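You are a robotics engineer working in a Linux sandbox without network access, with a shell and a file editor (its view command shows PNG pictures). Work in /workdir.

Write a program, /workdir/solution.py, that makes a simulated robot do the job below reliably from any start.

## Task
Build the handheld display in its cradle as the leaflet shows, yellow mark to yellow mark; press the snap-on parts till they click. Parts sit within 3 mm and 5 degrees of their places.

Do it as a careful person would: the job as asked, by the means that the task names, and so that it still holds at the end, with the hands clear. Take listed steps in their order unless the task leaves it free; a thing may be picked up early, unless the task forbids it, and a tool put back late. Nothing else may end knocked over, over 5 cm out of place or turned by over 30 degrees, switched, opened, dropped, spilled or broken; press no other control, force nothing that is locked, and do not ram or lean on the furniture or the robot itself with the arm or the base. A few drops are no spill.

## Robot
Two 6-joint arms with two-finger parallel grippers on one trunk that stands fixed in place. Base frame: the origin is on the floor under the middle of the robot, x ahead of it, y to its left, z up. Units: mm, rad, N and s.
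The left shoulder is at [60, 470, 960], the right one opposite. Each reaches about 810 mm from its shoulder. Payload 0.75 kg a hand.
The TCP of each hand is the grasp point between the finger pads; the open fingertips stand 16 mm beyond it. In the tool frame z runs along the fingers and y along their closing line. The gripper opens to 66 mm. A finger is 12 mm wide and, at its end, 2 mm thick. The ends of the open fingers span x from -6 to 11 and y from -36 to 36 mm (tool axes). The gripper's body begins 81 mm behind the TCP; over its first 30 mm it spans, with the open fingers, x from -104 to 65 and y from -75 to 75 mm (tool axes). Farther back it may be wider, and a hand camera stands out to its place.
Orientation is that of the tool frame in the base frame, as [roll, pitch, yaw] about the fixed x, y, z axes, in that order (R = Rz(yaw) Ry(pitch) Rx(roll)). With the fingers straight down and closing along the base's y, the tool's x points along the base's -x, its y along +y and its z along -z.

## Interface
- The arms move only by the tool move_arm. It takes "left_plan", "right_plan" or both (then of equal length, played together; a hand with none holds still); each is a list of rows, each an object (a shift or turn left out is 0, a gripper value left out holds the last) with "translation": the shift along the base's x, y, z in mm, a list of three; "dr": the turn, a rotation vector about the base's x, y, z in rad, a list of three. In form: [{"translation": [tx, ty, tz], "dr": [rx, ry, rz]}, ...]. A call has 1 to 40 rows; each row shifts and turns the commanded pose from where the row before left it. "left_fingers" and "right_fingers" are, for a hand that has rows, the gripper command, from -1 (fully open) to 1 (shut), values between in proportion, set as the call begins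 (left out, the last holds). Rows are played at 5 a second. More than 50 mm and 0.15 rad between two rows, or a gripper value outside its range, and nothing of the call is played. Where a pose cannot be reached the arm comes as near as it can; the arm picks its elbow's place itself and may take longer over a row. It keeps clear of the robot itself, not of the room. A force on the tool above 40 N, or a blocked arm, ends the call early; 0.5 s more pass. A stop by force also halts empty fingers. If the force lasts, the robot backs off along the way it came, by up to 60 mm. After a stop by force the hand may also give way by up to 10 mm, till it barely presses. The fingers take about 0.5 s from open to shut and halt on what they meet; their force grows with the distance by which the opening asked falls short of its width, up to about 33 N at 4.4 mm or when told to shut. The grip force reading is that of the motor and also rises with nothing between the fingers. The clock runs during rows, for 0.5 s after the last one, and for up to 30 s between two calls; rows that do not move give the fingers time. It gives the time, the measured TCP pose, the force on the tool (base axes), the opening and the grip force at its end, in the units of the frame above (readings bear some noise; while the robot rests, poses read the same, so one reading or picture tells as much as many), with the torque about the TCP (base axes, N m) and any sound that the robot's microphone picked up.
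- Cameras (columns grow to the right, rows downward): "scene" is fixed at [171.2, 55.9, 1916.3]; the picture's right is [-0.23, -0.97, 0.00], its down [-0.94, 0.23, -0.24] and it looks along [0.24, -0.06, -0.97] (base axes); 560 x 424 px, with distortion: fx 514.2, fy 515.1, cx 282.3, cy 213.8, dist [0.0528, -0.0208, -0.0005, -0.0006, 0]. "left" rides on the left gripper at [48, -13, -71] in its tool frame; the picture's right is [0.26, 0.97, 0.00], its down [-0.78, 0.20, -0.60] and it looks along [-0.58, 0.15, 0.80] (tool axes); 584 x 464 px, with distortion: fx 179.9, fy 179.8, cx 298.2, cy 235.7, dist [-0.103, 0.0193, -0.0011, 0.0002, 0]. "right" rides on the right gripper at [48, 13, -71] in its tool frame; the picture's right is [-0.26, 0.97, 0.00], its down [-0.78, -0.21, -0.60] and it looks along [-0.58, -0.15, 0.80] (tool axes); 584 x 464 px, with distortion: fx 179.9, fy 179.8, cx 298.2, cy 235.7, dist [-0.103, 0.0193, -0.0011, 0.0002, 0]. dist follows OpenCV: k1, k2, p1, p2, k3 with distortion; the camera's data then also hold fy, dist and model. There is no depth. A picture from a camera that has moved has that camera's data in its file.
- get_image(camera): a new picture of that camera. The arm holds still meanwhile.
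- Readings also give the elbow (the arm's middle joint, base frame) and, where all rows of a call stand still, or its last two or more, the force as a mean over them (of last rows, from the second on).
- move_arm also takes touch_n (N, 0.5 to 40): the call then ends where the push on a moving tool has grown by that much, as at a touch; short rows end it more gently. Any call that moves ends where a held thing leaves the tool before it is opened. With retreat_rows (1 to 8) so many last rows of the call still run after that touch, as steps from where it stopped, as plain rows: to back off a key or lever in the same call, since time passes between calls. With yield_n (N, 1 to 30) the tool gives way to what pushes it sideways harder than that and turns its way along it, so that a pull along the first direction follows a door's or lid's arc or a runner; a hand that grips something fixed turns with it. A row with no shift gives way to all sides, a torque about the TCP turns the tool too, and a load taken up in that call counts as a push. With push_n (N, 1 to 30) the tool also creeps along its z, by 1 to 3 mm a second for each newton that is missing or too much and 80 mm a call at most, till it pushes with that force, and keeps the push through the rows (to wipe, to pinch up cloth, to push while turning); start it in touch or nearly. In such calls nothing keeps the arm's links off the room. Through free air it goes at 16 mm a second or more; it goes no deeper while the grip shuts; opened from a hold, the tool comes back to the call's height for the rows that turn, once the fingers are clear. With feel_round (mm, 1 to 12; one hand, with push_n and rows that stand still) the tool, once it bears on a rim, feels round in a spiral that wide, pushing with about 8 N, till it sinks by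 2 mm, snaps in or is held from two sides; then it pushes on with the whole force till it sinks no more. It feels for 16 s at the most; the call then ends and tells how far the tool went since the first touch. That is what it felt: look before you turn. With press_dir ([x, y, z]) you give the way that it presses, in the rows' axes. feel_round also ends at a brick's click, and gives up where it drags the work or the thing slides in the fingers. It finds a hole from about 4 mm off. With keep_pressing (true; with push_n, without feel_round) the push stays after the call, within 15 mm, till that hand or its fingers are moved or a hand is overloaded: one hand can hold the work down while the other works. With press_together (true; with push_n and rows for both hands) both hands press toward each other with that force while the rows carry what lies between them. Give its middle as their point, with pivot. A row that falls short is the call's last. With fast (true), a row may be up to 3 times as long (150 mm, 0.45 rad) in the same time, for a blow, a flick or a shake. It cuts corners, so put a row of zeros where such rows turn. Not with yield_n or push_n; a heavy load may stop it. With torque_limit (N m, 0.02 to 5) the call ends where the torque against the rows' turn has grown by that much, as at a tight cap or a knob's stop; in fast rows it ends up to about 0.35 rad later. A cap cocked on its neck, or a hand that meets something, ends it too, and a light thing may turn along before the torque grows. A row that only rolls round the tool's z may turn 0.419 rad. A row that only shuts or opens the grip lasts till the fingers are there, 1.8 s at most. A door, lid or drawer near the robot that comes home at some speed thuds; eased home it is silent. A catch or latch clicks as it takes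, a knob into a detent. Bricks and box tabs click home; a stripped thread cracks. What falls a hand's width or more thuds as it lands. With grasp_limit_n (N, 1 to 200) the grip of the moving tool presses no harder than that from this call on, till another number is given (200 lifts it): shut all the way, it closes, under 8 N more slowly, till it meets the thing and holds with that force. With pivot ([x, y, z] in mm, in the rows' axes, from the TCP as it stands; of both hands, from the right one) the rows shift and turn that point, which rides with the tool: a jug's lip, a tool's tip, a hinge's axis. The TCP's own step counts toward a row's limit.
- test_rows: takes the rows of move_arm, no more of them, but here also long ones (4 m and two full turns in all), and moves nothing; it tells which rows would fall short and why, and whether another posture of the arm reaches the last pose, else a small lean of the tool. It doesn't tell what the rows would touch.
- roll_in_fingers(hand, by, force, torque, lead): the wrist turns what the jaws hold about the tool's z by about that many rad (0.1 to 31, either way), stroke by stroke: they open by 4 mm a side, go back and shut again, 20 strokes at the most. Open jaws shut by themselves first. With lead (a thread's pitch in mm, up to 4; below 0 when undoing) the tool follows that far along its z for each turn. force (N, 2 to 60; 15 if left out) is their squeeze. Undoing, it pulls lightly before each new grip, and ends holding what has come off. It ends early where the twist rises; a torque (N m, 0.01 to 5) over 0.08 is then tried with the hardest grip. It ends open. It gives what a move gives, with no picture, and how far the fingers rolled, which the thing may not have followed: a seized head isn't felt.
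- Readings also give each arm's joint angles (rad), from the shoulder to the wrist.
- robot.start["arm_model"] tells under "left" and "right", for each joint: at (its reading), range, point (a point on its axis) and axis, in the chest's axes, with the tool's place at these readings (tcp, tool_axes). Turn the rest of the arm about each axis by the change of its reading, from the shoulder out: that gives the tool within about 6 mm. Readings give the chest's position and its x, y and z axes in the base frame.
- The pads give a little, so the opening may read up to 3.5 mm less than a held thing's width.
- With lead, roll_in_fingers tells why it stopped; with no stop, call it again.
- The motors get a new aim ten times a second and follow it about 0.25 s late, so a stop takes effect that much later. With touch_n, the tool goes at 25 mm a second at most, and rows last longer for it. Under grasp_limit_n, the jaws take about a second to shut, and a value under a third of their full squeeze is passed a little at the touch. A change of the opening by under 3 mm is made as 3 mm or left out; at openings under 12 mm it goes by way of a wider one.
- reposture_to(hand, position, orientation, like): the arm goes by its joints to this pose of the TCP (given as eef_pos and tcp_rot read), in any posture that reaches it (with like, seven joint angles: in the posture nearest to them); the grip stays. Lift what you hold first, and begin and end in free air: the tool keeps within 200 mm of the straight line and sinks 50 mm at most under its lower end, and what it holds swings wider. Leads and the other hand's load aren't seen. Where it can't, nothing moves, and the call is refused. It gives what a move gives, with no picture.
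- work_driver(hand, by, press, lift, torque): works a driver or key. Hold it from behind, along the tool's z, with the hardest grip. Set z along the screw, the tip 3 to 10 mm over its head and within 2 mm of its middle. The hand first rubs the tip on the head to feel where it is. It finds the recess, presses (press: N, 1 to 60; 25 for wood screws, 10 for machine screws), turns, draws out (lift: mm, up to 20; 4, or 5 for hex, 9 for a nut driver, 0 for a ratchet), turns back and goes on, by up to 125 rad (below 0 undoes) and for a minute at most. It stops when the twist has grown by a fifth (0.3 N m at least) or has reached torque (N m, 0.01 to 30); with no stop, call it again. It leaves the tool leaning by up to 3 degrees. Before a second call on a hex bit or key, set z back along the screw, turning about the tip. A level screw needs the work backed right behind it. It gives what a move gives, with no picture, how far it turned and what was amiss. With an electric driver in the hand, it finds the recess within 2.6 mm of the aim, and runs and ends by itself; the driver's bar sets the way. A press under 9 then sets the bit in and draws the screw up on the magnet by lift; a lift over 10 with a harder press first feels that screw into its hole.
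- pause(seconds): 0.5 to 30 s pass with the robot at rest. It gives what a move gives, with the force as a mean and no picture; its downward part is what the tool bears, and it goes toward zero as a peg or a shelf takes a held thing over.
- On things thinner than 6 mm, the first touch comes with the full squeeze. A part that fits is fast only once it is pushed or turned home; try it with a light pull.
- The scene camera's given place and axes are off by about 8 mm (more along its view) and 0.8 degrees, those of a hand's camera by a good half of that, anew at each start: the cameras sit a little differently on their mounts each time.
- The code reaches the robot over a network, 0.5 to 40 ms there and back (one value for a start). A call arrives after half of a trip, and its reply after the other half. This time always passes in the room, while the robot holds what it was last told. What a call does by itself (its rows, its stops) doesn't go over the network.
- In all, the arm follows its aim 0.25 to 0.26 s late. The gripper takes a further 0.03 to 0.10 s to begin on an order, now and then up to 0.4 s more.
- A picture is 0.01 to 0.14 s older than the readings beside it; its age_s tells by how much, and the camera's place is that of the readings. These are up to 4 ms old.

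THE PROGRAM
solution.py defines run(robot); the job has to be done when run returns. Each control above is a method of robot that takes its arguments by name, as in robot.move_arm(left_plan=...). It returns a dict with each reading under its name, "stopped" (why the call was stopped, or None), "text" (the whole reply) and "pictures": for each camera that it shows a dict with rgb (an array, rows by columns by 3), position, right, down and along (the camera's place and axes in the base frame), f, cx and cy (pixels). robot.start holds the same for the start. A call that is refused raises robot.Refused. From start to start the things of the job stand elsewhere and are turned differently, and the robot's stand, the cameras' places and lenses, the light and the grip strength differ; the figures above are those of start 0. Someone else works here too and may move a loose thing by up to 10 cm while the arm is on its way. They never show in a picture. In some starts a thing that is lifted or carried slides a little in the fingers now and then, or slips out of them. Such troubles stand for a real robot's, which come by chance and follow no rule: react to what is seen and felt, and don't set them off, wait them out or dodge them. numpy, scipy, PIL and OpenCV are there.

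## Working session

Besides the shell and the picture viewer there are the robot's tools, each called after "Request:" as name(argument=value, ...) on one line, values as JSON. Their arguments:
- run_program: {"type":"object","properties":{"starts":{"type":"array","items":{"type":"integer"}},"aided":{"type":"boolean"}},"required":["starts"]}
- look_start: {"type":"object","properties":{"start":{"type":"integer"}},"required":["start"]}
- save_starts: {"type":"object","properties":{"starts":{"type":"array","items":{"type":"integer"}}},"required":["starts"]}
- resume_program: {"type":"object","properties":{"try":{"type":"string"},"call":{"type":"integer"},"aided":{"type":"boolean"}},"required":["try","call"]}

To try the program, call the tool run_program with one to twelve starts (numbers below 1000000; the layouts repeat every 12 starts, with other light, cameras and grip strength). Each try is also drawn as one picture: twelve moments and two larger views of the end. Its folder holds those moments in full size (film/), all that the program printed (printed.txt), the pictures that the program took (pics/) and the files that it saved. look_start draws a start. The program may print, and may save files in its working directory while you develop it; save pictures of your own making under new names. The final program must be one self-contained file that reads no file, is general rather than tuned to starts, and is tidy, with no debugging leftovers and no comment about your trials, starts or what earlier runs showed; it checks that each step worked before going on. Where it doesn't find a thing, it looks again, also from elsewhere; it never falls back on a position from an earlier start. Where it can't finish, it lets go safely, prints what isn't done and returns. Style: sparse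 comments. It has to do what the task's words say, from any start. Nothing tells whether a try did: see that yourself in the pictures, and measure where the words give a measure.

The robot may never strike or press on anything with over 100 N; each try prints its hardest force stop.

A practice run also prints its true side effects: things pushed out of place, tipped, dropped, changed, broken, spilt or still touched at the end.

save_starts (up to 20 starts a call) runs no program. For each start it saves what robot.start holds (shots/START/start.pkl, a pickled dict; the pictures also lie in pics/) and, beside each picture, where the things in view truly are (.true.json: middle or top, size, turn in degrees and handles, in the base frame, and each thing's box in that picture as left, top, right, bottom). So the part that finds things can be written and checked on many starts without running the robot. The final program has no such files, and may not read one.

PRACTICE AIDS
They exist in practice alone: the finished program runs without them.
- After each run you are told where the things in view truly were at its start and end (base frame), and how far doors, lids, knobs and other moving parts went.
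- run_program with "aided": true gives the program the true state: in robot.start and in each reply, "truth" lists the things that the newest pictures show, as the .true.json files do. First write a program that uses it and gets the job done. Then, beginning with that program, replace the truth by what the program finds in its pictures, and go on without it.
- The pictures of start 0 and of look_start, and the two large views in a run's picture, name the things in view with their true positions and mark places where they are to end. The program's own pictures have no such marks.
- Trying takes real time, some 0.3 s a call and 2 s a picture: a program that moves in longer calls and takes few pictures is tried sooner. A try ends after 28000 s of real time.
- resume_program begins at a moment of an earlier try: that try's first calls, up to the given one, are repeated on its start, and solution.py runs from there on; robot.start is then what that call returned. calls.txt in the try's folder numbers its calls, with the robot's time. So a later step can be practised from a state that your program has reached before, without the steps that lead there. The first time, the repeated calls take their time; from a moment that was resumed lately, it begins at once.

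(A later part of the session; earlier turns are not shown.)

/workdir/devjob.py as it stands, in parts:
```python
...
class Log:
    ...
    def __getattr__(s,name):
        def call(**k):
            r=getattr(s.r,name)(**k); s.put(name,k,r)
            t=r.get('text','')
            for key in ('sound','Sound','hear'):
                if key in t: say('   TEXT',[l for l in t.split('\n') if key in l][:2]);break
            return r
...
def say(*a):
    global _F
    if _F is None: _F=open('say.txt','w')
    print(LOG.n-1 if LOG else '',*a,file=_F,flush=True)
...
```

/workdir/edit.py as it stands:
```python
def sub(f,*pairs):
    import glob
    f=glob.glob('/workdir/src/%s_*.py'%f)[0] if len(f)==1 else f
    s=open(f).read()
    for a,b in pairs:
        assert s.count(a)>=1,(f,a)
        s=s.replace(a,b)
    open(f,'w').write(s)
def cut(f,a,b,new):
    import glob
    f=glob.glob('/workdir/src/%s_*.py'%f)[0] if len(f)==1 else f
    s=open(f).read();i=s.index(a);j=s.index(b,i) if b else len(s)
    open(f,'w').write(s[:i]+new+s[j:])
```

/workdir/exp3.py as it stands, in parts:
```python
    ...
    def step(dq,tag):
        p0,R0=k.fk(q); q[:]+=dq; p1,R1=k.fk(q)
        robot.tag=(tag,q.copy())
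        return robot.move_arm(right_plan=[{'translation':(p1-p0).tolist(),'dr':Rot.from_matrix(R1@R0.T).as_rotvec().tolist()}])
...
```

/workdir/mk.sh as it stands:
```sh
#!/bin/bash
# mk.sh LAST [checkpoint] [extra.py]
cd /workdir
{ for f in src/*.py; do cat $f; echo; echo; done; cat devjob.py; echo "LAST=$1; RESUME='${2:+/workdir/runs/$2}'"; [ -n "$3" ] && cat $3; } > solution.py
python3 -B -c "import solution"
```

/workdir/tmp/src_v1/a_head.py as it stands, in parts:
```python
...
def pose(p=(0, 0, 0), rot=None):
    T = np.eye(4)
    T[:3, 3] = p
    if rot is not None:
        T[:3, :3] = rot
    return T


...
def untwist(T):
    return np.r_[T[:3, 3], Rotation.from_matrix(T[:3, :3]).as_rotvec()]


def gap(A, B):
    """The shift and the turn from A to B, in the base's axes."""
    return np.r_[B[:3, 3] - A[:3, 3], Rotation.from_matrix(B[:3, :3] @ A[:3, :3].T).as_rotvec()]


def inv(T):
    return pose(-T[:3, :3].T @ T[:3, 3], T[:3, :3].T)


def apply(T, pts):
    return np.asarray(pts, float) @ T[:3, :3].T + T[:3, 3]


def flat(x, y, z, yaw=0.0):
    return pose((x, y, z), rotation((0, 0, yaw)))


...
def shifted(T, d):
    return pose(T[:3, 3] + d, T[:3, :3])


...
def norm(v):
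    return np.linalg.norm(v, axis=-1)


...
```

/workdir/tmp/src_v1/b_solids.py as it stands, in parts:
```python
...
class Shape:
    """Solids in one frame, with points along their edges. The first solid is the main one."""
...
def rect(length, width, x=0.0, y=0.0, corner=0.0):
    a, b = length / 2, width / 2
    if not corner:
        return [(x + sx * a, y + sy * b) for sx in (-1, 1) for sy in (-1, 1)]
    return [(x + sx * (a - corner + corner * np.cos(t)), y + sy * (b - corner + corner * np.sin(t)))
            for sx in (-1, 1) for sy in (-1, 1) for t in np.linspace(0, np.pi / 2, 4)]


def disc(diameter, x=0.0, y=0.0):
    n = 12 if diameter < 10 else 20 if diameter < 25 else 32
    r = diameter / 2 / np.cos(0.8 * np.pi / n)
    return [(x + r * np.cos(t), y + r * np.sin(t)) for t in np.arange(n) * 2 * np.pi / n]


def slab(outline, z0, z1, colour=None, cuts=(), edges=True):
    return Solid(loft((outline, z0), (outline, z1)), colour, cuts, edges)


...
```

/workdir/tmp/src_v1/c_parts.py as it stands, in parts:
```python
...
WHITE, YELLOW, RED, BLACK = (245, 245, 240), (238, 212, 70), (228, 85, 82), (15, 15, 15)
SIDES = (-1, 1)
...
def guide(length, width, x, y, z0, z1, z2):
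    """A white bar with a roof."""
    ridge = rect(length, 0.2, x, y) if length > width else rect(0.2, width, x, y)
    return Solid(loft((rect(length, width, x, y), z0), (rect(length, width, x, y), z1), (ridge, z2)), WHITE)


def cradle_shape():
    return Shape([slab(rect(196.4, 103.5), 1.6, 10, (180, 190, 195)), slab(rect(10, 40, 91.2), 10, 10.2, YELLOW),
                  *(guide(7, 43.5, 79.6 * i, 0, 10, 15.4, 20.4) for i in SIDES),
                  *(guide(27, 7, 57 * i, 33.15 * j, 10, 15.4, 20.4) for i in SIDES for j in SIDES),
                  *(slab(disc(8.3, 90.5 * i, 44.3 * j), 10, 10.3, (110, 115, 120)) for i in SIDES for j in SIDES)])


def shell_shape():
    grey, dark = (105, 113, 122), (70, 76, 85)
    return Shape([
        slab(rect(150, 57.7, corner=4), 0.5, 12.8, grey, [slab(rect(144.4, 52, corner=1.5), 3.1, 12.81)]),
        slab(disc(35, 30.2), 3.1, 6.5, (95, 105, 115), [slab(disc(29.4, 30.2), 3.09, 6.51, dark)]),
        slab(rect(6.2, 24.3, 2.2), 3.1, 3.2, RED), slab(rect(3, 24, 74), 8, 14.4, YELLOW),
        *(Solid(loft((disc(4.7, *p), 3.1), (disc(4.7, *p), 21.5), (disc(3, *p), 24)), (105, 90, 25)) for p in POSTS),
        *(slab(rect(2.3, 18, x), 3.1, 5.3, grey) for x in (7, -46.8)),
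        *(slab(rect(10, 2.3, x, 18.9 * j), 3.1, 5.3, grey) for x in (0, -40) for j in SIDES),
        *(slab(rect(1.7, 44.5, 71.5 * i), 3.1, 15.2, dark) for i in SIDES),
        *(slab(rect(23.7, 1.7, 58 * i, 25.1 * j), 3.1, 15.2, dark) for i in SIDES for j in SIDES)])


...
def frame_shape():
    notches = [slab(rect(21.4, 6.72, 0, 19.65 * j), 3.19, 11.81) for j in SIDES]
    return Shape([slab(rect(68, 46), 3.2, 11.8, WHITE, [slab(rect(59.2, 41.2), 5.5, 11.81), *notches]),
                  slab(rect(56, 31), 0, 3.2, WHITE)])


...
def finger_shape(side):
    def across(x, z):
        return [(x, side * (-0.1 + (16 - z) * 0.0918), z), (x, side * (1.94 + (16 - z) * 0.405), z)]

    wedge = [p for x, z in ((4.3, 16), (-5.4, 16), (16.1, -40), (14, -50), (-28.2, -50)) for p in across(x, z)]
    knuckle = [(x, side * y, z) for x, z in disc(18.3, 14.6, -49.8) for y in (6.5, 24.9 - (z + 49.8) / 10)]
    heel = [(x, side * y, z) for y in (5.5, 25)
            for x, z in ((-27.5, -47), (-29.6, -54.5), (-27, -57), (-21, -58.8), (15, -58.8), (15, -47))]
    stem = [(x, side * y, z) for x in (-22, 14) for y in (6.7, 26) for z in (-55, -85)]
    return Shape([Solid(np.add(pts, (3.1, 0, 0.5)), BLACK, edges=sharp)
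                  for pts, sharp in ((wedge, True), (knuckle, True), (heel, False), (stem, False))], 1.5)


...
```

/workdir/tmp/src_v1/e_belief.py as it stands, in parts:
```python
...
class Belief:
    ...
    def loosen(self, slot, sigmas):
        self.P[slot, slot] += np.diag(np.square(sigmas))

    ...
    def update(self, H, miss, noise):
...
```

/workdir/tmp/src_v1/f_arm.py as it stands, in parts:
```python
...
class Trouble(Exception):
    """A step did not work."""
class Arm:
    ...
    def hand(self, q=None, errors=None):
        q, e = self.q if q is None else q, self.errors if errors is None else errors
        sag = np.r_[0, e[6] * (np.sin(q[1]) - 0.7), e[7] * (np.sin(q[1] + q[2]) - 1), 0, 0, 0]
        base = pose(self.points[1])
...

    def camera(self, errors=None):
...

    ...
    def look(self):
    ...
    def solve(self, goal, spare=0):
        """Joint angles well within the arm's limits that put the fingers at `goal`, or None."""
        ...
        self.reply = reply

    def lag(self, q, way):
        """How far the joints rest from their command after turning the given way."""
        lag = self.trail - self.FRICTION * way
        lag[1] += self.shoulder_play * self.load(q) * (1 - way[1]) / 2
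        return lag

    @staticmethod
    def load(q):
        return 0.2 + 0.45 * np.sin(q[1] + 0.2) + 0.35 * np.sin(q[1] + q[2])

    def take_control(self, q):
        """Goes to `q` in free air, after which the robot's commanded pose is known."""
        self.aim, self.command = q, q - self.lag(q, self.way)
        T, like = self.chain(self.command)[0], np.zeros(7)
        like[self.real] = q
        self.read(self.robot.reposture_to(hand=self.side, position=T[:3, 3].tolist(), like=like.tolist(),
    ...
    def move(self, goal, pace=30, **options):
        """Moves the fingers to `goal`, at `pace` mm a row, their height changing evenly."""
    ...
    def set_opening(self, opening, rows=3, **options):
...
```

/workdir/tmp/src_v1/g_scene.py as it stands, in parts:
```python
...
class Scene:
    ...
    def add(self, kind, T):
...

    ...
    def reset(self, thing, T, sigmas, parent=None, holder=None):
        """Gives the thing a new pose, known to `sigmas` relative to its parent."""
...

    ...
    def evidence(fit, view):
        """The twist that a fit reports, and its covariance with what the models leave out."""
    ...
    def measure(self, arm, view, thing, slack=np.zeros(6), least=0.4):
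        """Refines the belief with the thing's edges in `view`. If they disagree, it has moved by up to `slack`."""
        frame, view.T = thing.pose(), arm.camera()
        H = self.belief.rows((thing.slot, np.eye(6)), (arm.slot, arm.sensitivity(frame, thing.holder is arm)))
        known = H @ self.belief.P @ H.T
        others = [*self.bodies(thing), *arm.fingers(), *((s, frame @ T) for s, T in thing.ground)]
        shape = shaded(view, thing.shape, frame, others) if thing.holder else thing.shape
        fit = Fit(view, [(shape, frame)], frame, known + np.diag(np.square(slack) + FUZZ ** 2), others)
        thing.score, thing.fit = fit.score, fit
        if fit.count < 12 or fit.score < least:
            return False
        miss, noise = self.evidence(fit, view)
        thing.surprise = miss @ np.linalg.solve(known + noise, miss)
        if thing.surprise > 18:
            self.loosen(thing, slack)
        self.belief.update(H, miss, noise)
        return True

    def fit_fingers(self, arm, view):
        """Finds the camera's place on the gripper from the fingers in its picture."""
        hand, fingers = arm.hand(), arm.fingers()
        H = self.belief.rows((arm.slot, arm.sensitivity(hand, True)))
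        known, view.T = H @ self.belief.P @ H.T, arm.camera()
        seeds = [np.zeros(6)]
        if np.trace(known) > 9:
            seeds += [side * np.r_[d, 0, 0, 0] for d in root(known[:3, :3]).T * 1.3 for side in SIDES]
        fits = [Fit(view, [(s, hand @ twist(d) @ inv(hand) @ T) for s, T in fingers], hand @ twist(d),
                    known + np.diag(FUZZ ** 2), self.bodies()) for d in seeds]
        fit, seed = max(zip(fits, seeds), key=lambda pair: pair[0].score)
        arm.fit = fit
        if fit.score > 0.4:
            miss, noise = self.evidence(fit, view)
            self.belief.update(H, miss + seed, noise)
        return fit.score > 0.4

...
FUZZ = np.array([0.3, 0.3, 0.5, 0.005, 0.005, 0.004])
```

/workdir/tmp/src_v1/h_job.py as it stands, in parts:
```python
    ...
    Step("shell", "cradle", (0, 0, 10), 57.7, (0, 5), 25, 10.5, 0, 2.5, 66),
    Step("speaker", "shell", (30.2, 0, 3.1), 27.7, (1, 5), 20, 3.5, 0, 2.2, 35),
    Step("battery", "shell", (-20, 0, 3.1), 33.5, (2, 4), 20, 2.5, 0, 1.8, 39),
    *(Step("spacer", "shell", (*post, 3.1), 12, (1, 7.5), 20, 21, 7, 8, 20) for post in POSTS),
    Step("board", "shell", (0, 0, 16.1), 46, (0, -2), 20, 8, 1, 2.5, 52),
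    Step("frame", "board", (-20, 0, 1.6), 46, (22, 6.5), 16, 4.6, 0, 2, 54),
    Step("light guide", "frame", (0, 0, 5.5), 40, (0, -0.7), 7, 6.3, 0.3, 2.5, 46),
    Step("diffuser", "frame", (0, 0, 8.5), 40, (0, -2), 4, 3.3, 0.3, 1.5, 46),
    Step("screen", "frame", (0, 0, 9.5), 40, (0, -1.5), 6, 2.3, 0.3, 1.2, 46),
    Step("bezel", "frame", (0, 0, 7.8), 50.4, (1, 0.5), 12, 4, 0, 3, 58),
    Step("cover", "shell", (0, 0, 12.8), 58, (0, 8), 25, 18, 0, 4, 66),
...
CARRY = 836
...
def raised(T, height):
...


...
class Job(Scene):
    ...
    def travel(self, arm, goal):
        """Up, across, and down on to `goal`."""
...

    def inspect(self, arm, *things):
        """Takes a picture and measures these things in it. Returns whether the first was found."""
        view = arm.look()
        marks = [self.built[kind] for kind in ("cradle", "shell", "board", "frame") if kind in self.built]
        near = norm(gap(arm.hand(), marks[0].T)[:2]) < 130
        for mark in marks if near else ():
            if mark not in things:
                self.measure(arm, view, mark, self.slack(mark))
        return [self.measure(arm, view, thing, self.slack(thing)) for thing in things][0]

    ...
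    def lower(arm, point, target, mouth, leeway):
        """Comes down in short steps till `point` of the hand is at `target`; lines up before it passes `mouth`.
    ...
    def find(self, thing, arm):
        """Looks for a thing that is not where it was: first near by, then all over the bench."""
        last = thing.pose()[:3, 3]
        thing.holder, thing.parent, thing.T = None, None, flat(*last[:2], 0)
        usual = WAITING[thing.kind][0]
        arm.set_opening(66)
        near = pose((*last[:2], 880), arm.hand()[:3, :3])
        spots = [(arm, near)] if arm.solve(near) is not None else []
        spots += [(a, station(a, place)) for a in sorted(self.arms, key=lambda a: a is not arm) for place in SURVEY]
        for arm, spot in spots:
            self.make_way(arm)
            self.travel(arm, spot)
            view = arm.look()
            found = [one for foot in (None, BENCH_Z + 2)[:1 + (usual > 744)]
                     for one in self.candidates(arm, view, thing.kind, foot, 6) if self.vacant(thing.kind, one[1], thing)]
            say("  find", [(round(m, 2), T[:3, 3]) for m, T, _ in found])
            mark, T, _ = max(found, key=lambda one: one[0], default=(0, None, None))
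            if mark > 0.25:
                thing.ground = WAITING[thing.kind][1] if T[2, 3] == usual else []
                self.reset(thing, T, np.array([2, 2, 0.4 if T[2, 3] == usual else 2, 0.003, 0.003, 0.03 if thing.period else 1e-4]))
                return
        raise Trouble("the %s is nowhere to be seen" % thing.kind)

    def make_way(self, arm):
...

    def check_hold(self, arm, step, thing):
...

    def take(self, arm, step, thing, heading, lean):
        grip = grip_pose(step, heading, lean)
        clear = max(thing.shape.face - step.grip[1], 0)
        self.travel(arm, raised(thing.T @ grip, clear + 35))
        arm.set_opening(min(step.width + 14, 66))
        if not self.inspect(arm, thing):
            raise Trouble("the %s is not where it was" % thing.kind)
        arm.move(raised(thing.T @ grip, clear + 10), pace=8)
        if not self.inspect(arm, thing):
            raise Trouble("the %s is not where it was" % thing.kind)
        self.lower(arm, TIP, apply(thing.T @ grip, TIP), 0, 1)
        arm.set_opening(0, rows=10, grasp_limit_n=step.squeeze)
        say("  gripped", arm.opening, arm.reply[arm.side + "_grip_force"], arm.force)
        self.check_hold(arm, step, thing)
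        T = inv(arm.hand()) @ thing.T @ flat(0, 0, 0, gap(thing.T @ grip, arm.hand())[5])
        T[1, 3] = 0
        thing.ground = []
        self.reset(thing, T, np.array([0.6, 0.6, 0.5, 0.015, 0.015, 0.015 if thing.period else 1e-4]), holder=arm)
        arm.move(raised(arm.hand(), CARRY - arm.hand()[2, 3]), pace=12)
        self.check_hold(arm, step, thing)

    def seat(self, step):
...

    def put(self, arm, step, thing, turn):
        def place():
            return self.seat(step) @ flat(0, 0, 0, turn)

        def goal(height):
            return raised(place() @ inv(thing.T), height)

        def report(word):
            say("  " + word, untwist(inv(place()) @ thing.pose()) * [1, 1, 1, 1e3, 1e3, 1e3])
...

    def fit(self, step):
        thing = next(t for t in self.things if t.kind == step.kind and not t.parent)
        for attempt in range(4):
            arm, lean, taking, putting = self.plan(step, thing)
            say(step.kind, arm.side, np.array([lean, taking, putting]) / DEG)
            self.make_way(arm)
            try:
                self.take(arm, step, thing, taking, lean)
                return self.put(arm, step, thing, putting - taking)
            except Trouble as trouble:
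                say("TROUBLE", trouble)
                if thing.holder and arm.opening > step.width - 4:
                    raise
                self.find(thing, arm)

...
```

```bash
cd /workdir; python3 - <<'E'
from edit import *
cut('c','def cradle_shape','def shell_shape','''def cradle_shape():
    return Shape([slab(rect(196.2, 103.3), 0, 8.5, (180, 190, 195)), slab(rect(10, 40, 91.2), 8.5, 8.7, YELLOW),
                  *(guide(7, 43.5, 79.6 * i, 0, 8.5, 13.9, 18.9) for i in SIDES),
                  *(guide(27, 7, 57 * i, 33.15 * j, 8.5, 13.9, 18.9) for i in SIDES for j in SIDES),
                  *(slab(disc(8.3, 90.5 * i, 44.3 * j), 8.5, 8.8, (110, 115, 120)) for i in SIDES for j in SIDES)])


''')
sub('c',('3.1, ','3.7, '),('3.09, 6.51','3.69, 6.51'),('3.7, 3.2, RED','3.7, 3.8, RED'),('*p), 3.1)','*p), 3.7)'),
 ('3.2, 11.8, WHITE, [slab(rect(59.2, 41.2), 5.5, 11.81)','3.2, 12, WHITE, [slab(rect(59.2, 41.2), 5.8, 12.01)'),('3.19, 11.81','3.19, 12.01'))
sub('c',('np.add(pts, (3.7, 0, 0.5))','np.add(pts, (3.1, 0, 0.5))'))
sub('h',('(30.2, 0, 3.1)','(30.2, 0, 3.9)'),('(-20, 0, 3.1)','(-20, 0, 4.7)'),('(*post, 3.1)','(*post, 3.8)'),('(0, 0, 16.1)','(0, 0, 16.8)'),
 ('(-20, 0, 1.6), 46, (22, 6.5), 16, 4.6','(-20, 0, 3), 46, (22, 6.5), 16, 3.4'),('(0, 0, 5.5), 40, (0, -0.7), 7, 6.3','(0, 0, 5.8), 40, (0, -0.7), 7, 6.2'),
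 ('(0, 0, 8.5), 40, (0, -2), 4, 3.3','(0, 0, 8.8), 40, (0, -2), 4, 3.2'),('(0, 0, 9.5), 40, (0, -1.5), 6, 2.3','(0, 0, 9.8), 40, (0, -1.5), 6, 2.2'),('(0, 0, 7.8)','(0, 0, 8)'))
cut('g','''        miss, noise = self.evidence(fit, view)
        thing.surprise''','''    def fit_fingers''','''        miss, noise = self.evidence(fit, view)
        thing.surprise = miss @ np.linalg.solve(known + noise, miss)
        if miss @ np.linalg.solve(known + noise + np.diag(np.square(slack) + FUZZ ** 2), miss) > 22:
            return False
        if thing.surprise > 16:
            self.loosen(thing, slack)
        self.belief.update(H, miss, noise)
        return True

''')
E
grep -n "3\.7" src/c_parts.py
```

```text
26:        slab(rect(150, 57.7, corner=4), 0.5, 12.8, grey, [slab(rect(144.4, 52, corner=1.5), 3.7, 12.81)]),
27:        slab(disc(35, 30.2), 3.7, 6.5, (95, 105, 115), [slab(disc(29.4, 30.2), 3.69, 6.51, dark)]),
28:        slab(rect(6.2, 24.3, 2.2), 3.7, 3.8, RED), slab(rect(3, 24, 74), 8, 14.4, YELLOW),
29:        *(Solid(loft((disc(4.7, *p), 3.7), (disc(4.7, *p), 21.5), (disc(3, *p), 24)), (105, 90, 25)) for p in POSTS),
30:        *(slab(rect(2.3, 18, x), 3.7, 5.3, grey) for x in (7, -46.8)),
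31:        *(slab(rect(10, 2.3, x, 18.9 * j), 3.7, 5.3, grey) for x in (0, -40) for j in SIDES),
32:        *(slab(rect(1.7, 44.5, 71.5 * i), 3.7, 15.2, dark) for i in SIDES),
33:        *(slab(rect(23.7, 1.7, 58 * i, 25.1 * j), 3.7, 15.2, dark) for i in SIDES for j in SIDES)])
```

```bash
cd /workdir; python3 - <<'E'
from edit import *
cut('h','    def inspect(self','    @staticmethod\n    def lower','''    def inspect(self, arm, thing=None, least=0.4):
        """Takes a picture, and measures in it the work in the cradle and the thing. Returns whether that was seen."""
        view = arm.look()
        marks = [self.built[kind] for kind in ("cradle", "shell", "board", "frame", "cover") if kind in self.built]
        near = norm(gap(arm.hand(), marks[0].T)[:2]) < 150
        for mark in marks if near else ():
            if mark is not thing:
                self.measure(arm, view, mark, self.slack(mark), 0.35)
        return thing is not None and self.measure(arm, view, thing, self.slack(thing), least)

    @staticmethod
    def slack(thing):
        turn = 0.02 * bool(thing.period)
        if thing.holder:
            return np.array([1.5, 0.1, 1.5, 0.02, 0.05, turn])
        return np.array([1, 1, 0.1, 0, 0, turn]) * (0 if thing.kind == "cradle" else 0.5 if thing.parent else 4)

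    def jostle(self):
        """Whatever lies loose in the cradle may have slid within its guides."""
        for kind, play in (("shell", 0.4), ("board", 0.25), ("frame", 0.7)):
            if kind in self.built:
                self.loosen(self.built[kind], play * np.array([1, 0.8, 0, 0, 0, 0.5 / self.built[kind].shape.high[0]]))

''')
cut('h','    def put(self','    def fit(self','''    def overlook(self, arm, spot):
        """Brings the camera straight over `spot`, with the fingers out of its way."""
        arm.move(raised(arm.hand(), CARRY - arm.hand()[2, 3]), pace=8)
        arm.set_opening(66)
        over = shifted(arm.hand(), (spot - arm.camera()[:3, 3]) * [1, 1, 0])
        if arm.solve(over) is not None:
            arm.move(over)

    def put(self, arm, step, thing, turn):
        def place():
            return self.seat(step) @ flat(0, 0, 0, turn)

        def goal(height):
            return raised(place() @ inv(thing.T), height)

        def report(word):
            say("  " + word, untwist(inv(place()) @ thing.pose()) * [1, 1, 1, 1e3, 1e3, 1e3])

        for attempt in range(5):
            self.travel(arm, pose((*apply(self.built["cradle"].T, (0, -85, 0))[:2], CARRY), goal(0)[:3, :3]))
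            self.check_hold(arm, step, thing)
            self.belief.loosen(thing.slot, 0.5 * self.slack(thing) * (attempt > 0))
            self.inspect(arm, thing)
            for height in (30, 10):
                self.travel(arm, goal(step.mouth + height))
                self.check_hold(arm, step, thing)
                self.inspect(arm, thing, 0.6)
            report("hover")
            left = self.lower(arm, thing.T[:3, 3], place()[:3, 3] + (0, 0, step.leave), step.mouth - step.leave, 0.6)
            self.check_hold(arm, step, thing)
            self.jostle()
            self.inspect(arm, thing, 0.6)
            report("down")
            if left < step.short:
                break
        else:
            raise Trouble("the %s does not go in" % thing.kind)
        arm.set_opening(step.spread, rows=5)
        self.jostle()
        self.reset(thing, place(), np.array([0.7, 0.7, 0.3, 0.004, 0.004, 0.012 if thing.period else 1e-4]), parent=self.built[step.base])
        self.overlook(arm, place()[:3, 3])
        self.inspect(arm, thing)
        report("left")
        self.built[step.kind] = thing

''')
sub('h',('''        T[1, 3] = 0
        thing.ground = []
        self.reset(thing, T, np.array([0.6, 0.6, 0.5,''','''        T[1, 3] = 0
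        thing.ground = []
        self.reset(thing, T, np.array([0.7, 0.15, 0.5,'''),
('''            self.make_way(arm)
            try:''','''            self.make_way(arm)
            if not thing.period:
                thing.T, taking, putting = thing.T @ flat(0, 0, 0, taking), 0, putting
            try:'''))
sub('devjob.py',("('sound','Sound','hear')","('sound','Sound','hear','click')"))
E
./mk.sh 13
```

```text
(no output)
```

Request:
run_program(starts=[109,110,111], aided=true)

```text
start 109: the program crashed; ended at 718 s after 505 calls; force stops 0; side effects: none; picture: runs/023_start109/film.png
truly, at the start (base frame, mm): back shell middle [367.0, -188.0, 752.0], turned -75.0 degrees; round speaker middle [514.0, -385.0, 745.0], turned -105.0 degrees; white spacer middle [628.0, -217.0, 752.0], turned -86.0 degrees; white spacer middle [631.0, -269.0, 752.0], turned -86.0 degrees; white spacer middle [634.0, -320.0, 752.0], turned -86.0 degrees; white spacer middle [637.0, -372.0, 752.0], turned -86.0 degrees; circuit board middle [401.0, 339.0, 771.0], turned -74.0 degrees; light guide middle [474.0, 400.0, 758.0], turned -79.0 degrees; diffuser middle [496.0, 311.0, 757.0], turned -76.0 degrees; black screen middle [518.0, 221.0, 758.0], turned -73.0 degrees; battery middle [462.0, -358.0, 745.0], turned -94.0 degrees; backlight frame middle [436.0, 198.0, 763.0], turned -76.0 degrees; steel bezel middle [578.0, 331.0, 756.0], turned -76.0 degrees; front cover middle [525.0, -208.0, 751.0], turned -97.0 degrees; red key cap middle [677.0, -213.0, 752.0], turned -86.0 degrees; yellow key cap middle [681.0, -265.0, 752.0], turned -86.0 degrees
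truly, at the end (base frame, mm): back shell middle [500.0, -10.0, 762.0], turned -90.0 degrees; circuit board middle [501.0, -10.0, 781.0], turned -90.0 degrees; diffuser middle [501.0, 10.0, 779.0], turned -90.0 degrees; black screen middle [518.0, 221.0, 758.0], turned -73.0 degrees; backlight frame middle [500.0, 10.0, 776.0], turned -90.0 degrees; steel bezel middle [578.0, 331.0, 756.0], turned -76.0 degrees; front cover middle [525.0, -208.0, 751.0], turned -97.0 degrees; red key cap middle [676.0, -214.0, 752.0], turned -86.0 degrees; yellow key cap middle [680.0, -266.0, 752.0], turned -86.0 degrees; green key cap middle [684.0, -317.0, 752.0], turned -86.0 degrees; black wheel cap middle [687.0, -369.0, 754.0], turned -86.0 degrees; panel holder middle [496.0, 311.0, 748.0], turned -76.0 degrees; display leaflet middle [826.0, 2.0, 873.0], turned -90.0 degrees; tare key middle [409.0, -852.0, 791.0], slid to -0.0 (shut 0.0, open 2.0); peg holder middle [657.0, -293.0, 745.0], turned -86.0 degrees; bench scale middle [335.0, -910.0, 778.0], turned 90.0 degrees
truly, parts that move: tare key slides from 0 (shut) to 2 (open) mm: -0 at the start, -0 to -0 on the way, -0 at the end
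Traceback (most recent call last):
  File "solution.py", line 1380, in run
    main(job,first)
    ~~~~^^^^^^^^^^^
  File "solution.py", line 1383, in main
    save(job,k);job.fit(STEPS[k])
                ~~~~~~~^^^^^^^^^^
  File "solution.py", line 1295, in fit
    arm, lean, taking, putting = self.plan(step, thing)
                                 ~~~~~~~~~^^^^^^^^^^^^^
  File "solution.py", line 1131, in plan
    raise Trouble("no grip on the %s is within reach" % thing.kind)
<run_path>.Trouble: no grip on the screen is within reach

start 110: the program crashed; ended at 765 s after 533 calls; force stops 0; side effects: none; picture: runs/023_start110/film.png
truly, at the start (base frame, mm): back shell middle [398.0, -260.0, 752.0], turned -73.0 degrees; round speaker middle [557.0, -339.0, 745.0], turned -88.0 degrees; white spacer middle [611.0, -257.0, 752.0], turned -87.0 degrees; white spacer middle [614.0, -309.0, 752.0], turned -87.0 degrees; white spacer middle [617.0, -361.0, 752.0], turned -87.0 degrees; white spacer middle [619.0, -413.0, 752.0], turned -87.0 degrees; circuit board middle [398.0, 345.0, 771.0], turned -71.0 degrees; light guide middle [467.0, 410.0, 758.0], turned -76.0 degrees; diffuser middle [494.0, 322.0, 757.0], turned -73.0 degrees; black screen middle [520.0, 233.0, 758.0], turned -70.0 degrees; battery middle [456.0, -430.0, 745.0], turned -109.0 degrees; backlight frame middle [439.0, 206.0, 763.0], turned -73.0 degrees; steel bezel middle [575.0, 346.0, 756.0], turned -73.0 degrees; front cover middle [517.0, -217.0, 751.0], turned -70.0 degrees; red key cap middle [661.0, -255.0, 752.0], turned -87.0 degrees; yellow key cap middle [664.0, -307.0, 752.0], turned -87.0 degrees
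truly, at the end (base frame, mm): back shell middle [500.0, -11.0, 762.0], turned -90.0 degrees; circuit board middle [499.0, -11.0, 781.0], turned -90.0 degrees; light guide middle [499.0, 9.0, 777.0], turned -90.0 degrees; diffuser middle [500.0, 8.0, 781.0], turned -93.0 degrees; black screen middle [520.0, 233.0, 758.0], turned -70.0 degrees; backlight frame middle [499.0, 9.0, 776.0], turned -90.0 degrees; steel bezel middle [575.0, 346.0, 756.0], turned -73.0 degrees; front cover middle [517.0, -217.0, 751.0], turned -70.0 degrees; red key cap middle [662.0, -255.0, 752.0], turned -87.0 degrees; yellow key cap middle [665.0, -307.0, 752.0], turned -87.0 degrees; green key cap middle [668.0, -359.0, 752.0], turned -87.0 degrees; black wheel cap middle [670.0, -411.0, 754.0], turned -87.0 degrees; display leaflet middle [808.0, 14.0, 873.0], turned -91.0 degrees; panel holder middle [494.0, 322.0, 748.0], turned -73.0 degrees; tare key middle [409.0, -852.0, 791.0], slid to -0.0 (shut 0.0, open 2.0); peg holder middle [641.0, -334.0, 745.0], turned -87.0 degrees
truly, parts that move: tare key slides from 0 (shut) to 2 (open) mm: -0 at the start, -0 to -0 on the way, -0 at the end
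Traceback (most recent call last):
  File "solution.py", line 1380, in run
    main(job,first)
    ~~~~^^^^^^^^^^^
  File "solution.py", line 1383, in main
    save(job,k);job.fit(STEPS[k])
                ~~~~~~~^^^^^^^^^^
  File "solution.py", line 1295, in fit
    arm, lean, taking, putting = self.plan(step, thing)
                                 ~~~~~~~~~^^^^^^^^^^^^^
  File "solution.py", line 1131, in plan
    raise Trouble("no grip on the %s is within reach" % thing.kind)
<run_path>.Trouble: no grip on the screen is within reach

start 111: the program crashed; ended at 740 s after 503 calls; force stops 0; side effects: none; picture: runs/023_start111/film.png
truly, at the start (base frame, mm): back shell middle [368.0, -240.0, 752.0], turned -99.0 degrees; round speaker middle [489.0, -441.0, 745.0], turned -77.0 degrees; white spacer middle [614.0, -240.0, 752.0], turned -89.0 degrees; white spacer middle [615.0, -292.0, 752.0], turned -89.0 degrees; white spacer middle [616.0, -344.0, 752.0], turned -89.0 degrees; white spacer middle [617.0, -396.0, 752.0], turned -89.0 degrees; circuit board middle [440.0, 408.0, 771.0], turned -109.0 degrees; light guide middle [534.0, 417.0, 758.0], turned -114.0 degrees; diffuser middle [502.0, 331.0, 757.0], turned -111.0 degrees; black screen middle [470.0, 245.0, 758.0], turned -108.0 degrees; battery middle [378.0, -370.0, 745.0], turned -73.0 degrees; backlight frame middle [389.0, 272.0, 763.0], turned -111.0 degrees; steel bezel middle [582.0, 301.0, 756.0], turned -111.0 degrees; front cover middle [519.0, -223.0, 751.0], turned -104.0 degrees; red key cap middle [664.0, -239.0, 752.0], turned -89.0 degrees; yellow key cap middle [665.0, -291.0, 752.0], turned -89.0 degrees
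truly, at the end (base frame, mm): back shell middle [500.0, -10.0, 762.0], turned -90.0 degrees; circuit board middle [500.0, -10.0, 781.0], turned -90.0 degrees; diffuser middle [499.0, 10.0, 779.0], turned -89.0 degrees; black screen middle [470.0, 245.0, 758.0], turned -108.0 degrees; backlight frame middle [499.0, 10.0, 776.0], turned -89.0 degrees; steel bezel middle [582.0, 301.0, 756.0], turned -111.0 degrees; front cover middle [519.0, -223.0, 751.0], turned -104.0 degrees; red key cap middle [663.0, -239.0, 752.0], turned -89.0 degrees; yellow key cap middle [665.0, -291.0, 752.0], turned -88.0 degrees; green key cap middle [666.0, -342.0, 752.0], turned -88.0 degrees; black wheel cap middle [667.0, -394.0, 754.0], turned -88.0 degrees; display leaflet middle [812.0, -34.0, 873.0], turned -92.0 degrees; panel holder middle [502.0, 331.0, 748.0], turned -111.0 degrees; tare key middle [409.0, -852.0, 791.0], slid to -0.0 (shut 0.0, open 2.0); peg holder middle [640.0, -317.0, 745.0], turned -88.0 degrees; bench scale middle [335.0, -910.0, 778.0], turned 90.0 degrees
truly, parts that move: tare key slides from 0 (shut) to 2 (open) mm: -0 at the start, -0 to -0 on the way, -0 at the end
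Traceback (most recent call last):
  File "solution.py", line 1380, in run
    main(job,first)
    ~~~~^^^^^^^^^^^
  File "solution.py", line 1383, in main
    save(job,k);job.fit(STEPS[k])
                ~~~~~~~^^^^^^^^^^
  File "solution.py", line 1295, in fit
    arm, lean, taking, putting = self.plan(step, thing)
                                 ~~~~~~~~~^^^^^^^^^^^^^
  File "solution.py", line 1131, in plan
    raise Trouble("no grip on the %s is within reach" % thing.kind)
<run_path>.Trouble: no grip on the screen is within reach
```

```bash
cd /workdir; for s in 109 110 111; do echo == $s; grep -v "nudge\|see \|CHECK" runs/023_start$s/say.txt | sed 's/  */ /g;s/\[ /[/g' | cut -c1-90| tail -n +11 | paste -sd'|' | fold -w 4000; done
```

```text
== 109
46 green cap [684.8 -313.4 746. ] 0 0.62 0.068|46 knob [688.6 -365.1 746. ] 0 0.6 -0.001|46 spacer [631.3 -263.8 746. ] 0 0.57 -0.033|46 spacer [637.8 -367.9 746. ] 0 0.57 -0.03|46 red cap [677.9 -209.2 746. ] 0 0.57 -0.342|46 yellow cap [681.1 -260.9 746. ] 0 0.55 -0.235|46 cover [524.4 -203.4 740. ] -96 0.52 -0.275|46 shell [367.2 -184.3 740. ] -75 0.48 0.01|46 board [402.3 348.8 757. ] -73 0.41 0.063|46 shell right [30. 180. 180.]|62 gripped 57.4 23.0 [-6.5 -2.3 2.8]|72 hover [0.2 0.7 20.5 7.4 0.5 -2.9]|84 down [0.2 0.7 -0.1 -1.2 -5.3 -1.3]|89 left [0.2 0.2 -0.1 -0.1 -0.3 0.2]|89 speaker right [30. 45. 165.]|102 gripped 26.4 18.5 [0.4 -0.3 3. ]|112 hover [-0. -0.5 13.5 -4.7 -1.2 -3. ]|136 down [-0.6 -0.1 0.8 -6.8 -18.2 -15.1]|141 left [-0.5 -0. 0. 0. -0.2 0. ]|141 battery right [30. 180. 180.]|158 gripped 33.1 19.3 [-0.8 -0.6 0.6]|168 hover [-0.7 2.2 12.3 8.4 4.2 -4.6]|174 down [-0.1 -0.1 0. 14.2 9.8 -8.7]|179 left [0.1 -0.2 0. 0.1 -0. -5.4]|179 spacer right [30. 45. 165.]|192 gripped 11.0 19.5 [-4.7 -0.6 1.6]|202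 hover [0.7 0.6 32. 1.5 -4.2 1.1]|212 down [0.7 0.1 6.6 9.5 7.8 -0.4]|217 left [-0.2 0.3 0. -0.1 -0.1 0. ]|217 spacer right [30. 60. 150.]|229 gripped 10.8 19.4 [7.8 1.4 3.5]|239 hover [-0.2 0.7 31.5 2. -5.1 -2.6]|251 down [-0.6 0.2 4.1 3.6 8. -3.9]|256 left [0.1 0.2 0. -0.1 0. 0. ]|256 spacer right [30. 45. 165.]|269 gripped 11.0 19.0 [2.3 0.8 4.8]|279 hover [0.1 -1.3 30.6 -3.6 -5. -2.2]|288 down [-0.2 -0.3 7.1 3.4 5.3 4.1]|293 left [-0.3 0.2 0. -0.1 -0.1 -0. ]|293 spacer right [30. 45. 165.]|307 gripped 11.0 19.4 [2.4 -0.5 3.6]|317 hover [-1.6 0.4 30.4 -2.4 1.2 -2.7]|328 down [0.1 -0.3 7.1 6.3 11.9 -3.9]|333 left [-0. -0.2 0. 0.1 -0. 0. ]|333 board left [30. 0. 0.]|351 gripped 45.0 19.1 [-2.6 0.9 -0.3]|361 hover [-0.1 -0.5 18.5 0.6 -4.6 -2.4]|368 down [-0.7 0.2 0.9 -3.8 3.2 2.2]|373 left [-0. 0.3 -0. 0.3 -0.2 0.9]|373 frame left [30. 180. 0.]|387 gripped 45.4 15.5 [-0.1 -0.4 5.1]|397 hover [-1.4 0.1 14. -1.4 5.1 -0. ]|405 down [-0.6 -0.2 0.1 4.5 -3. 1.1]|410 left [-0.1 -0.1 -0. 0.1 -0.2 -1.2]|410 light guide left [27. 180. 180.]|424 gripped 39.5 4.3 [2. -0.8 3.3]|434 hover [-0.2 -0. 15.9 -4.4 3.1 -0.6]|442 down [-0.5 -0.6 0.5 9.4 -5.1 -2.6]|447 left [0. -0. 0. -0. 0. -0.]|447 diffuser left [30. 180. 180.]|462 gripped 39.7 4.3 [-4.2 -0.6 3.8]|472 hover [-0.7 -0.2 13.4 -6.8 2.5 1.2]|481 down [0.3 -0.2 2.6 -14. 12.3 0.8]|490 hover [-1.2 -0.1 14.6 -6.6 6.3 3.4]|500 down [-0.3 -0.3 0.7 -11.4 10.1 9.5]|505 left [0. -0.2 0. -0. 0. -0. ]
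== 110
46 frame [439.4 210. 757. ] 107 0.65 -0.001|46 cover [520.1 -213.2 740. ] -69 0.58 -0.17|46 spacer [614.3 -253. 746. ] 0 0.57 -0.013|46 yellow cap [667.3 -302.2 746. ] 0 0.55 -0.202|46 shell [400.6 -257.5 740. ] -72 0.53 0.023|46 knob [673.7 -406.1 746. ] 0 0.51 0.009|46 green cap [672.1 -354.6 746. ] 0 0.45 0.053|46 board [397.2 348.6 757. ] -71 0.44 0.063|46 red cap [665.1 -250.6 746. ] 0 0.37 -0.22|46 shell right [30. 180. 180.]|60 gripped 57.0 22.7 [0. -1.7 6.8]|70 hover [0.4 0.6 20. 0.4 -4.6 -4.2]|82 down [-0.7 0. 0.3 -1.2 -0.8 -7.2]|87 left [-0.3 -0.2 -0. 0.1 0.2 -2.1]|87 speaker right [30. 45. 165.]|99 gripped 26.3 18.4 [-6.1 -0.1 3.4]|109 hover [0.9 -0.3 14. 0.8 -7.3 -3.9]|117 down [0.2 0.6 0.9 0.1 -9.9 -5.3]|122 left [0.1 0.5 0. -0.1 0. -0. ]|122 battery right [30. 180. 180.]|135 gripped 32.9 19.6 [-7.2 1.6 2.8]|145 hover [-0.4 0.3 12.8 -4.4 0.2 0.1]|152 down [-0. 0.4 -0. 3.5 2.4 2.1]|157 left [0.3 -0.3 -0. 0. 0. 1.3]|157 spacer right [30. 30. 165.]|171 gripped 10.4 17.6 [-3.7 -0.6 1.6]|181 hover [-0.6 1.8 29.3 9.6 8. 2.1]|190 down [-0.5 -0.3 18.5 9.6 7.3 3.3]|199 hover [1.3 0.5 31.4 3.6 -1.1 2.5]|209 down [2.2 -0.5 20.1 0.8 -13.8 -6.3]|218 hover [0.6 -0.5 30.6 1.5 4.5 -4. ]|227 down [0.5 -0.3 18.4 3.5 9.8 -2.3]|236 hover [-2.7 1. 26.1 6.6 16.9 1.5]|246 down [-0.7 -0.9 11.2 8.9 22.5 4.9]|251 left [-0.7 -0.2 0. 0.1 -0.3 -0. ]|251 spacer right [33. 45. 150.]|265 gripped 11.1 15.7 [-7.1 0.1 3.5]|275 hover [1.2 0.4 32.5 4.3 0.4 -4.6]|283 down [0.3 0. 6.3 6.4 13.5 -4.7]|288 left [0.1 -0.4 -0. 0.2 0. -0. ]|288 spacer right [30. 45. 165.]|301 gripped 11.1 19.9 [-2.6 -0.4 1.2]|311 hover [0.4 1. 31. 5.9 1.4 0.5]|320 down [-0.4 0.7 5.3 12.4 11. -2.4]|325 left [-0.4 -0.1 0. 0.1 -0.2 0. ]|325 spacer right [30. 45. 165.]|339 gripped 10.7 19.4 [-5.6 -0.7 2.2]|349 hover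 [0.6 0.4 30.1 0.8 1.6 -0.1]|359 down [-0.3 0.2 6.9 3.6 7. -6.9]|364 left [0.1 0.1 -0. -0. 0. -0. ]|364 board left [30. 0. 0.]|381 gripped 45.1 18.8 [-3.4 1.2 3.6]|391 hover [0.8 0. 18.2 1.9 -0.1 2. ]|401 down [0.8 0.5 0.2 -0.2 3.5 3.2]|406 left [0.6 0.3 -0. 0.2 0.1 3.3]|406 frame left [30. 180. 0.]|420 gripped 45.5 14.1 [2.1 0.1 6. ]|430 hover [-0.9 -0.4 13.6 2.5 1.9 -0.3]|436 down [0.1 -0.1 -0. 4.8 -0.1 1.3]|441 left [0. 0. -0. -0. -0.2 3. ]|441 light guide left [27. 180. 180.]|453 gripped 39.2 8.7 [-4.2 -1.2 1.9]|463 hover [-0.3 0.5 16.6 -3.6 5.6 2.6]|470 down [0.4 0.2 -0.4 3.4 2.1 0.2]|475 left [-0. -0.2 0. 0. -0. 0.8]|475 diffuser left [30. 180. 180.]|490 gripped 39.6 4.5 [-3.5 0.4 3.1]|500 hover [-0.6 0.6 13. 1.3 2.1 -3.2]|507 down [-0.2 0.1 2.9 -4.7 10.5 1.2]|516 hover [0.9 0.6 10.7 2.1 -3.8 -0.8]|528 down [-0.7 -0.2 0.5 0.1 5.1 6.9]|533 left [-0. -0.7 0. -0. -0. -5.3]
== 111
46 frame [389.5 273.5 757. ] 70 0.56 -0.003|46 cover [518.1 -223.5 740. ] -104 0.56 -0.22|46 yellow cap [663.7 -290.5 746. ] 0 0.56 -0.191|46 knob [666.1 -394. 746. ] 0 0.52 0.009|46 green cap [666.8 -342.7 746. ] 0 0.52 0.064|46 shell [367.1 -241.1 740. ] -99 0.49 0.019|46 board [438.8 409.9 757. ] -108 0.44 0.056|46 red cap [663.8 -239.3 746. ] 0 0.42 -0.254|46 battery [377.6 -370.9 740. ] -73 0.39 0.189|46 shell right [30. 180. 180.]|60 gripped 57.2 22.8 [-5. -1.3 2.8]|70 hover [0.1 0.3 18.9 4.4 1.6 1.9]|79 down [0.3 -0.1 -0.2 0.6 3.9 1.2]|84 left [0.3 -0.5 -0. 0. -0.2 2.7]|84 speaker right [30. 30. 165.]|88 TROUBLE the speaker is not where it was|92 find [(np.float64(0.71), array([543.1, -469.5, 740. ]))]|92 speaker right [30. 30. 165.]|107 gripped 26.5 18.0 [0.5 -0.3 6.1]|117 hover [0.1 -0.1 12.7 1.5 -0.6 -2.9]|130 down [0.5 -1.4 1.6 1.5 -0.8 4.3]|135 left [0.3 -0.7 0. 0.2 0.1 0. ]|135 battery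 right [30. 180. 180.]|149 gripped 33.0 19.5 [-3.3 0.6 3.9]|159 hover [0.4 0.1 12.3 -3.3 5.8 -1. ]|165 down [0.6 -0.2 -0.2 -4.7 2.2 1.2]|170 left [0.5 -0.3 -0. 0.1 0.1 0.8]|170 spacer right [30. 45. 165.]|185 gripped 11.2 20.2 [1.9 0.8 5. ]|195 hover [1.2 0.6 33.1 -2.2 -11.4 -4.1]|203 down [-0.2 -0.1 6.5 4.1 0.4 0.9]|208 left [-0. 0. -0. -0. -0. -0.]|208 spacer right [30. 45. 150.]|221 gripped 10.9 18.9 [0.2 -0.8 4.1]|231 hover [-0.4 0.7 29.9 4.4 -1.9 0.4]|243 down [0.9 0.2 6.5 1.9 12.9 2.7]|248 left [0.1 -0.3 -0. 0.1 0. -0. ]|248 spacer right [30. 45. 165.]|262 gripped 11.2 18.6 [-6.7 -0.3 3.1]|272 hover [0.2 -0.5 32.5 -1.6 -4.3 -1.8]|284 down [0.6 -0.2 8.6 4.4 -0.8 1.6]|289 left [-0. 0. -0. -0. -0. -0.]|289 spacer right [30. 60. 165.]|304 gripped 10.7 16.7 [-5.1 -1.3 1.6]|314 hover [0.7 0.3 29.5 1.1 -2.1 -4.4]|326 down [0. 0.1 4.8 4.3 7.2 -5.3]|331 left [0.1 -0.2 -0. 0.1 0. 0. ]|331 board left [30. 0. 0.]|347 gripped 45.0 18.0 [-1.9 -0.2 7.2]|357 hover [1.1 2.2 19.7 7.6 -6.4 3.5]|367 down [-0.2 -0.7 0.4 5.9 -4.7 5.2]|372 left [-0. -0.2 -0. 0. -0.5 -4.2]|372 frame left [30. 180. 0.]|387 gripped 45.5 13.6 [-2.3 0. 5.9]|397 hover [-0.8 0.2 13.2 -2.1 -1.7 -3.3]|404 down [-0.4 0.8 0.5 -1.1 -2.9 -3.9]|409 left [0.2 0.4 0. -0.1 -0.3 -2.9]|409 light guide left [27. 180. 180.]|425 gripped 39.8 4.3 [-4.6 -1.1 3.1]|435 hover [0.2 1.7 14.9 1.4 -6.4 -2.1]|441 down [-0.3 -0.8 0.6 12.9 -14. -0. ]|446 left [0. -0.4 0. 0. 0. -0.3]|446 diffuser left [30. 180. 180.]|458 gripped 39.8 4.0 [-4.6 1.2 4.5]|468 hover [1.3 0.4 10.2 1. -8.2 0.7]|479 down [-0.7 -1.5 2.3 -6.8 6.5 6.8]|488 hover [0.4 0.8 12.4 4.3 -3.2 -8.1]|498 down [-0.6 -0.3 0.9 2.2 2.9 3.3]|503 left [0. 0.9 -0. 0.1 0. 1.4]
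```

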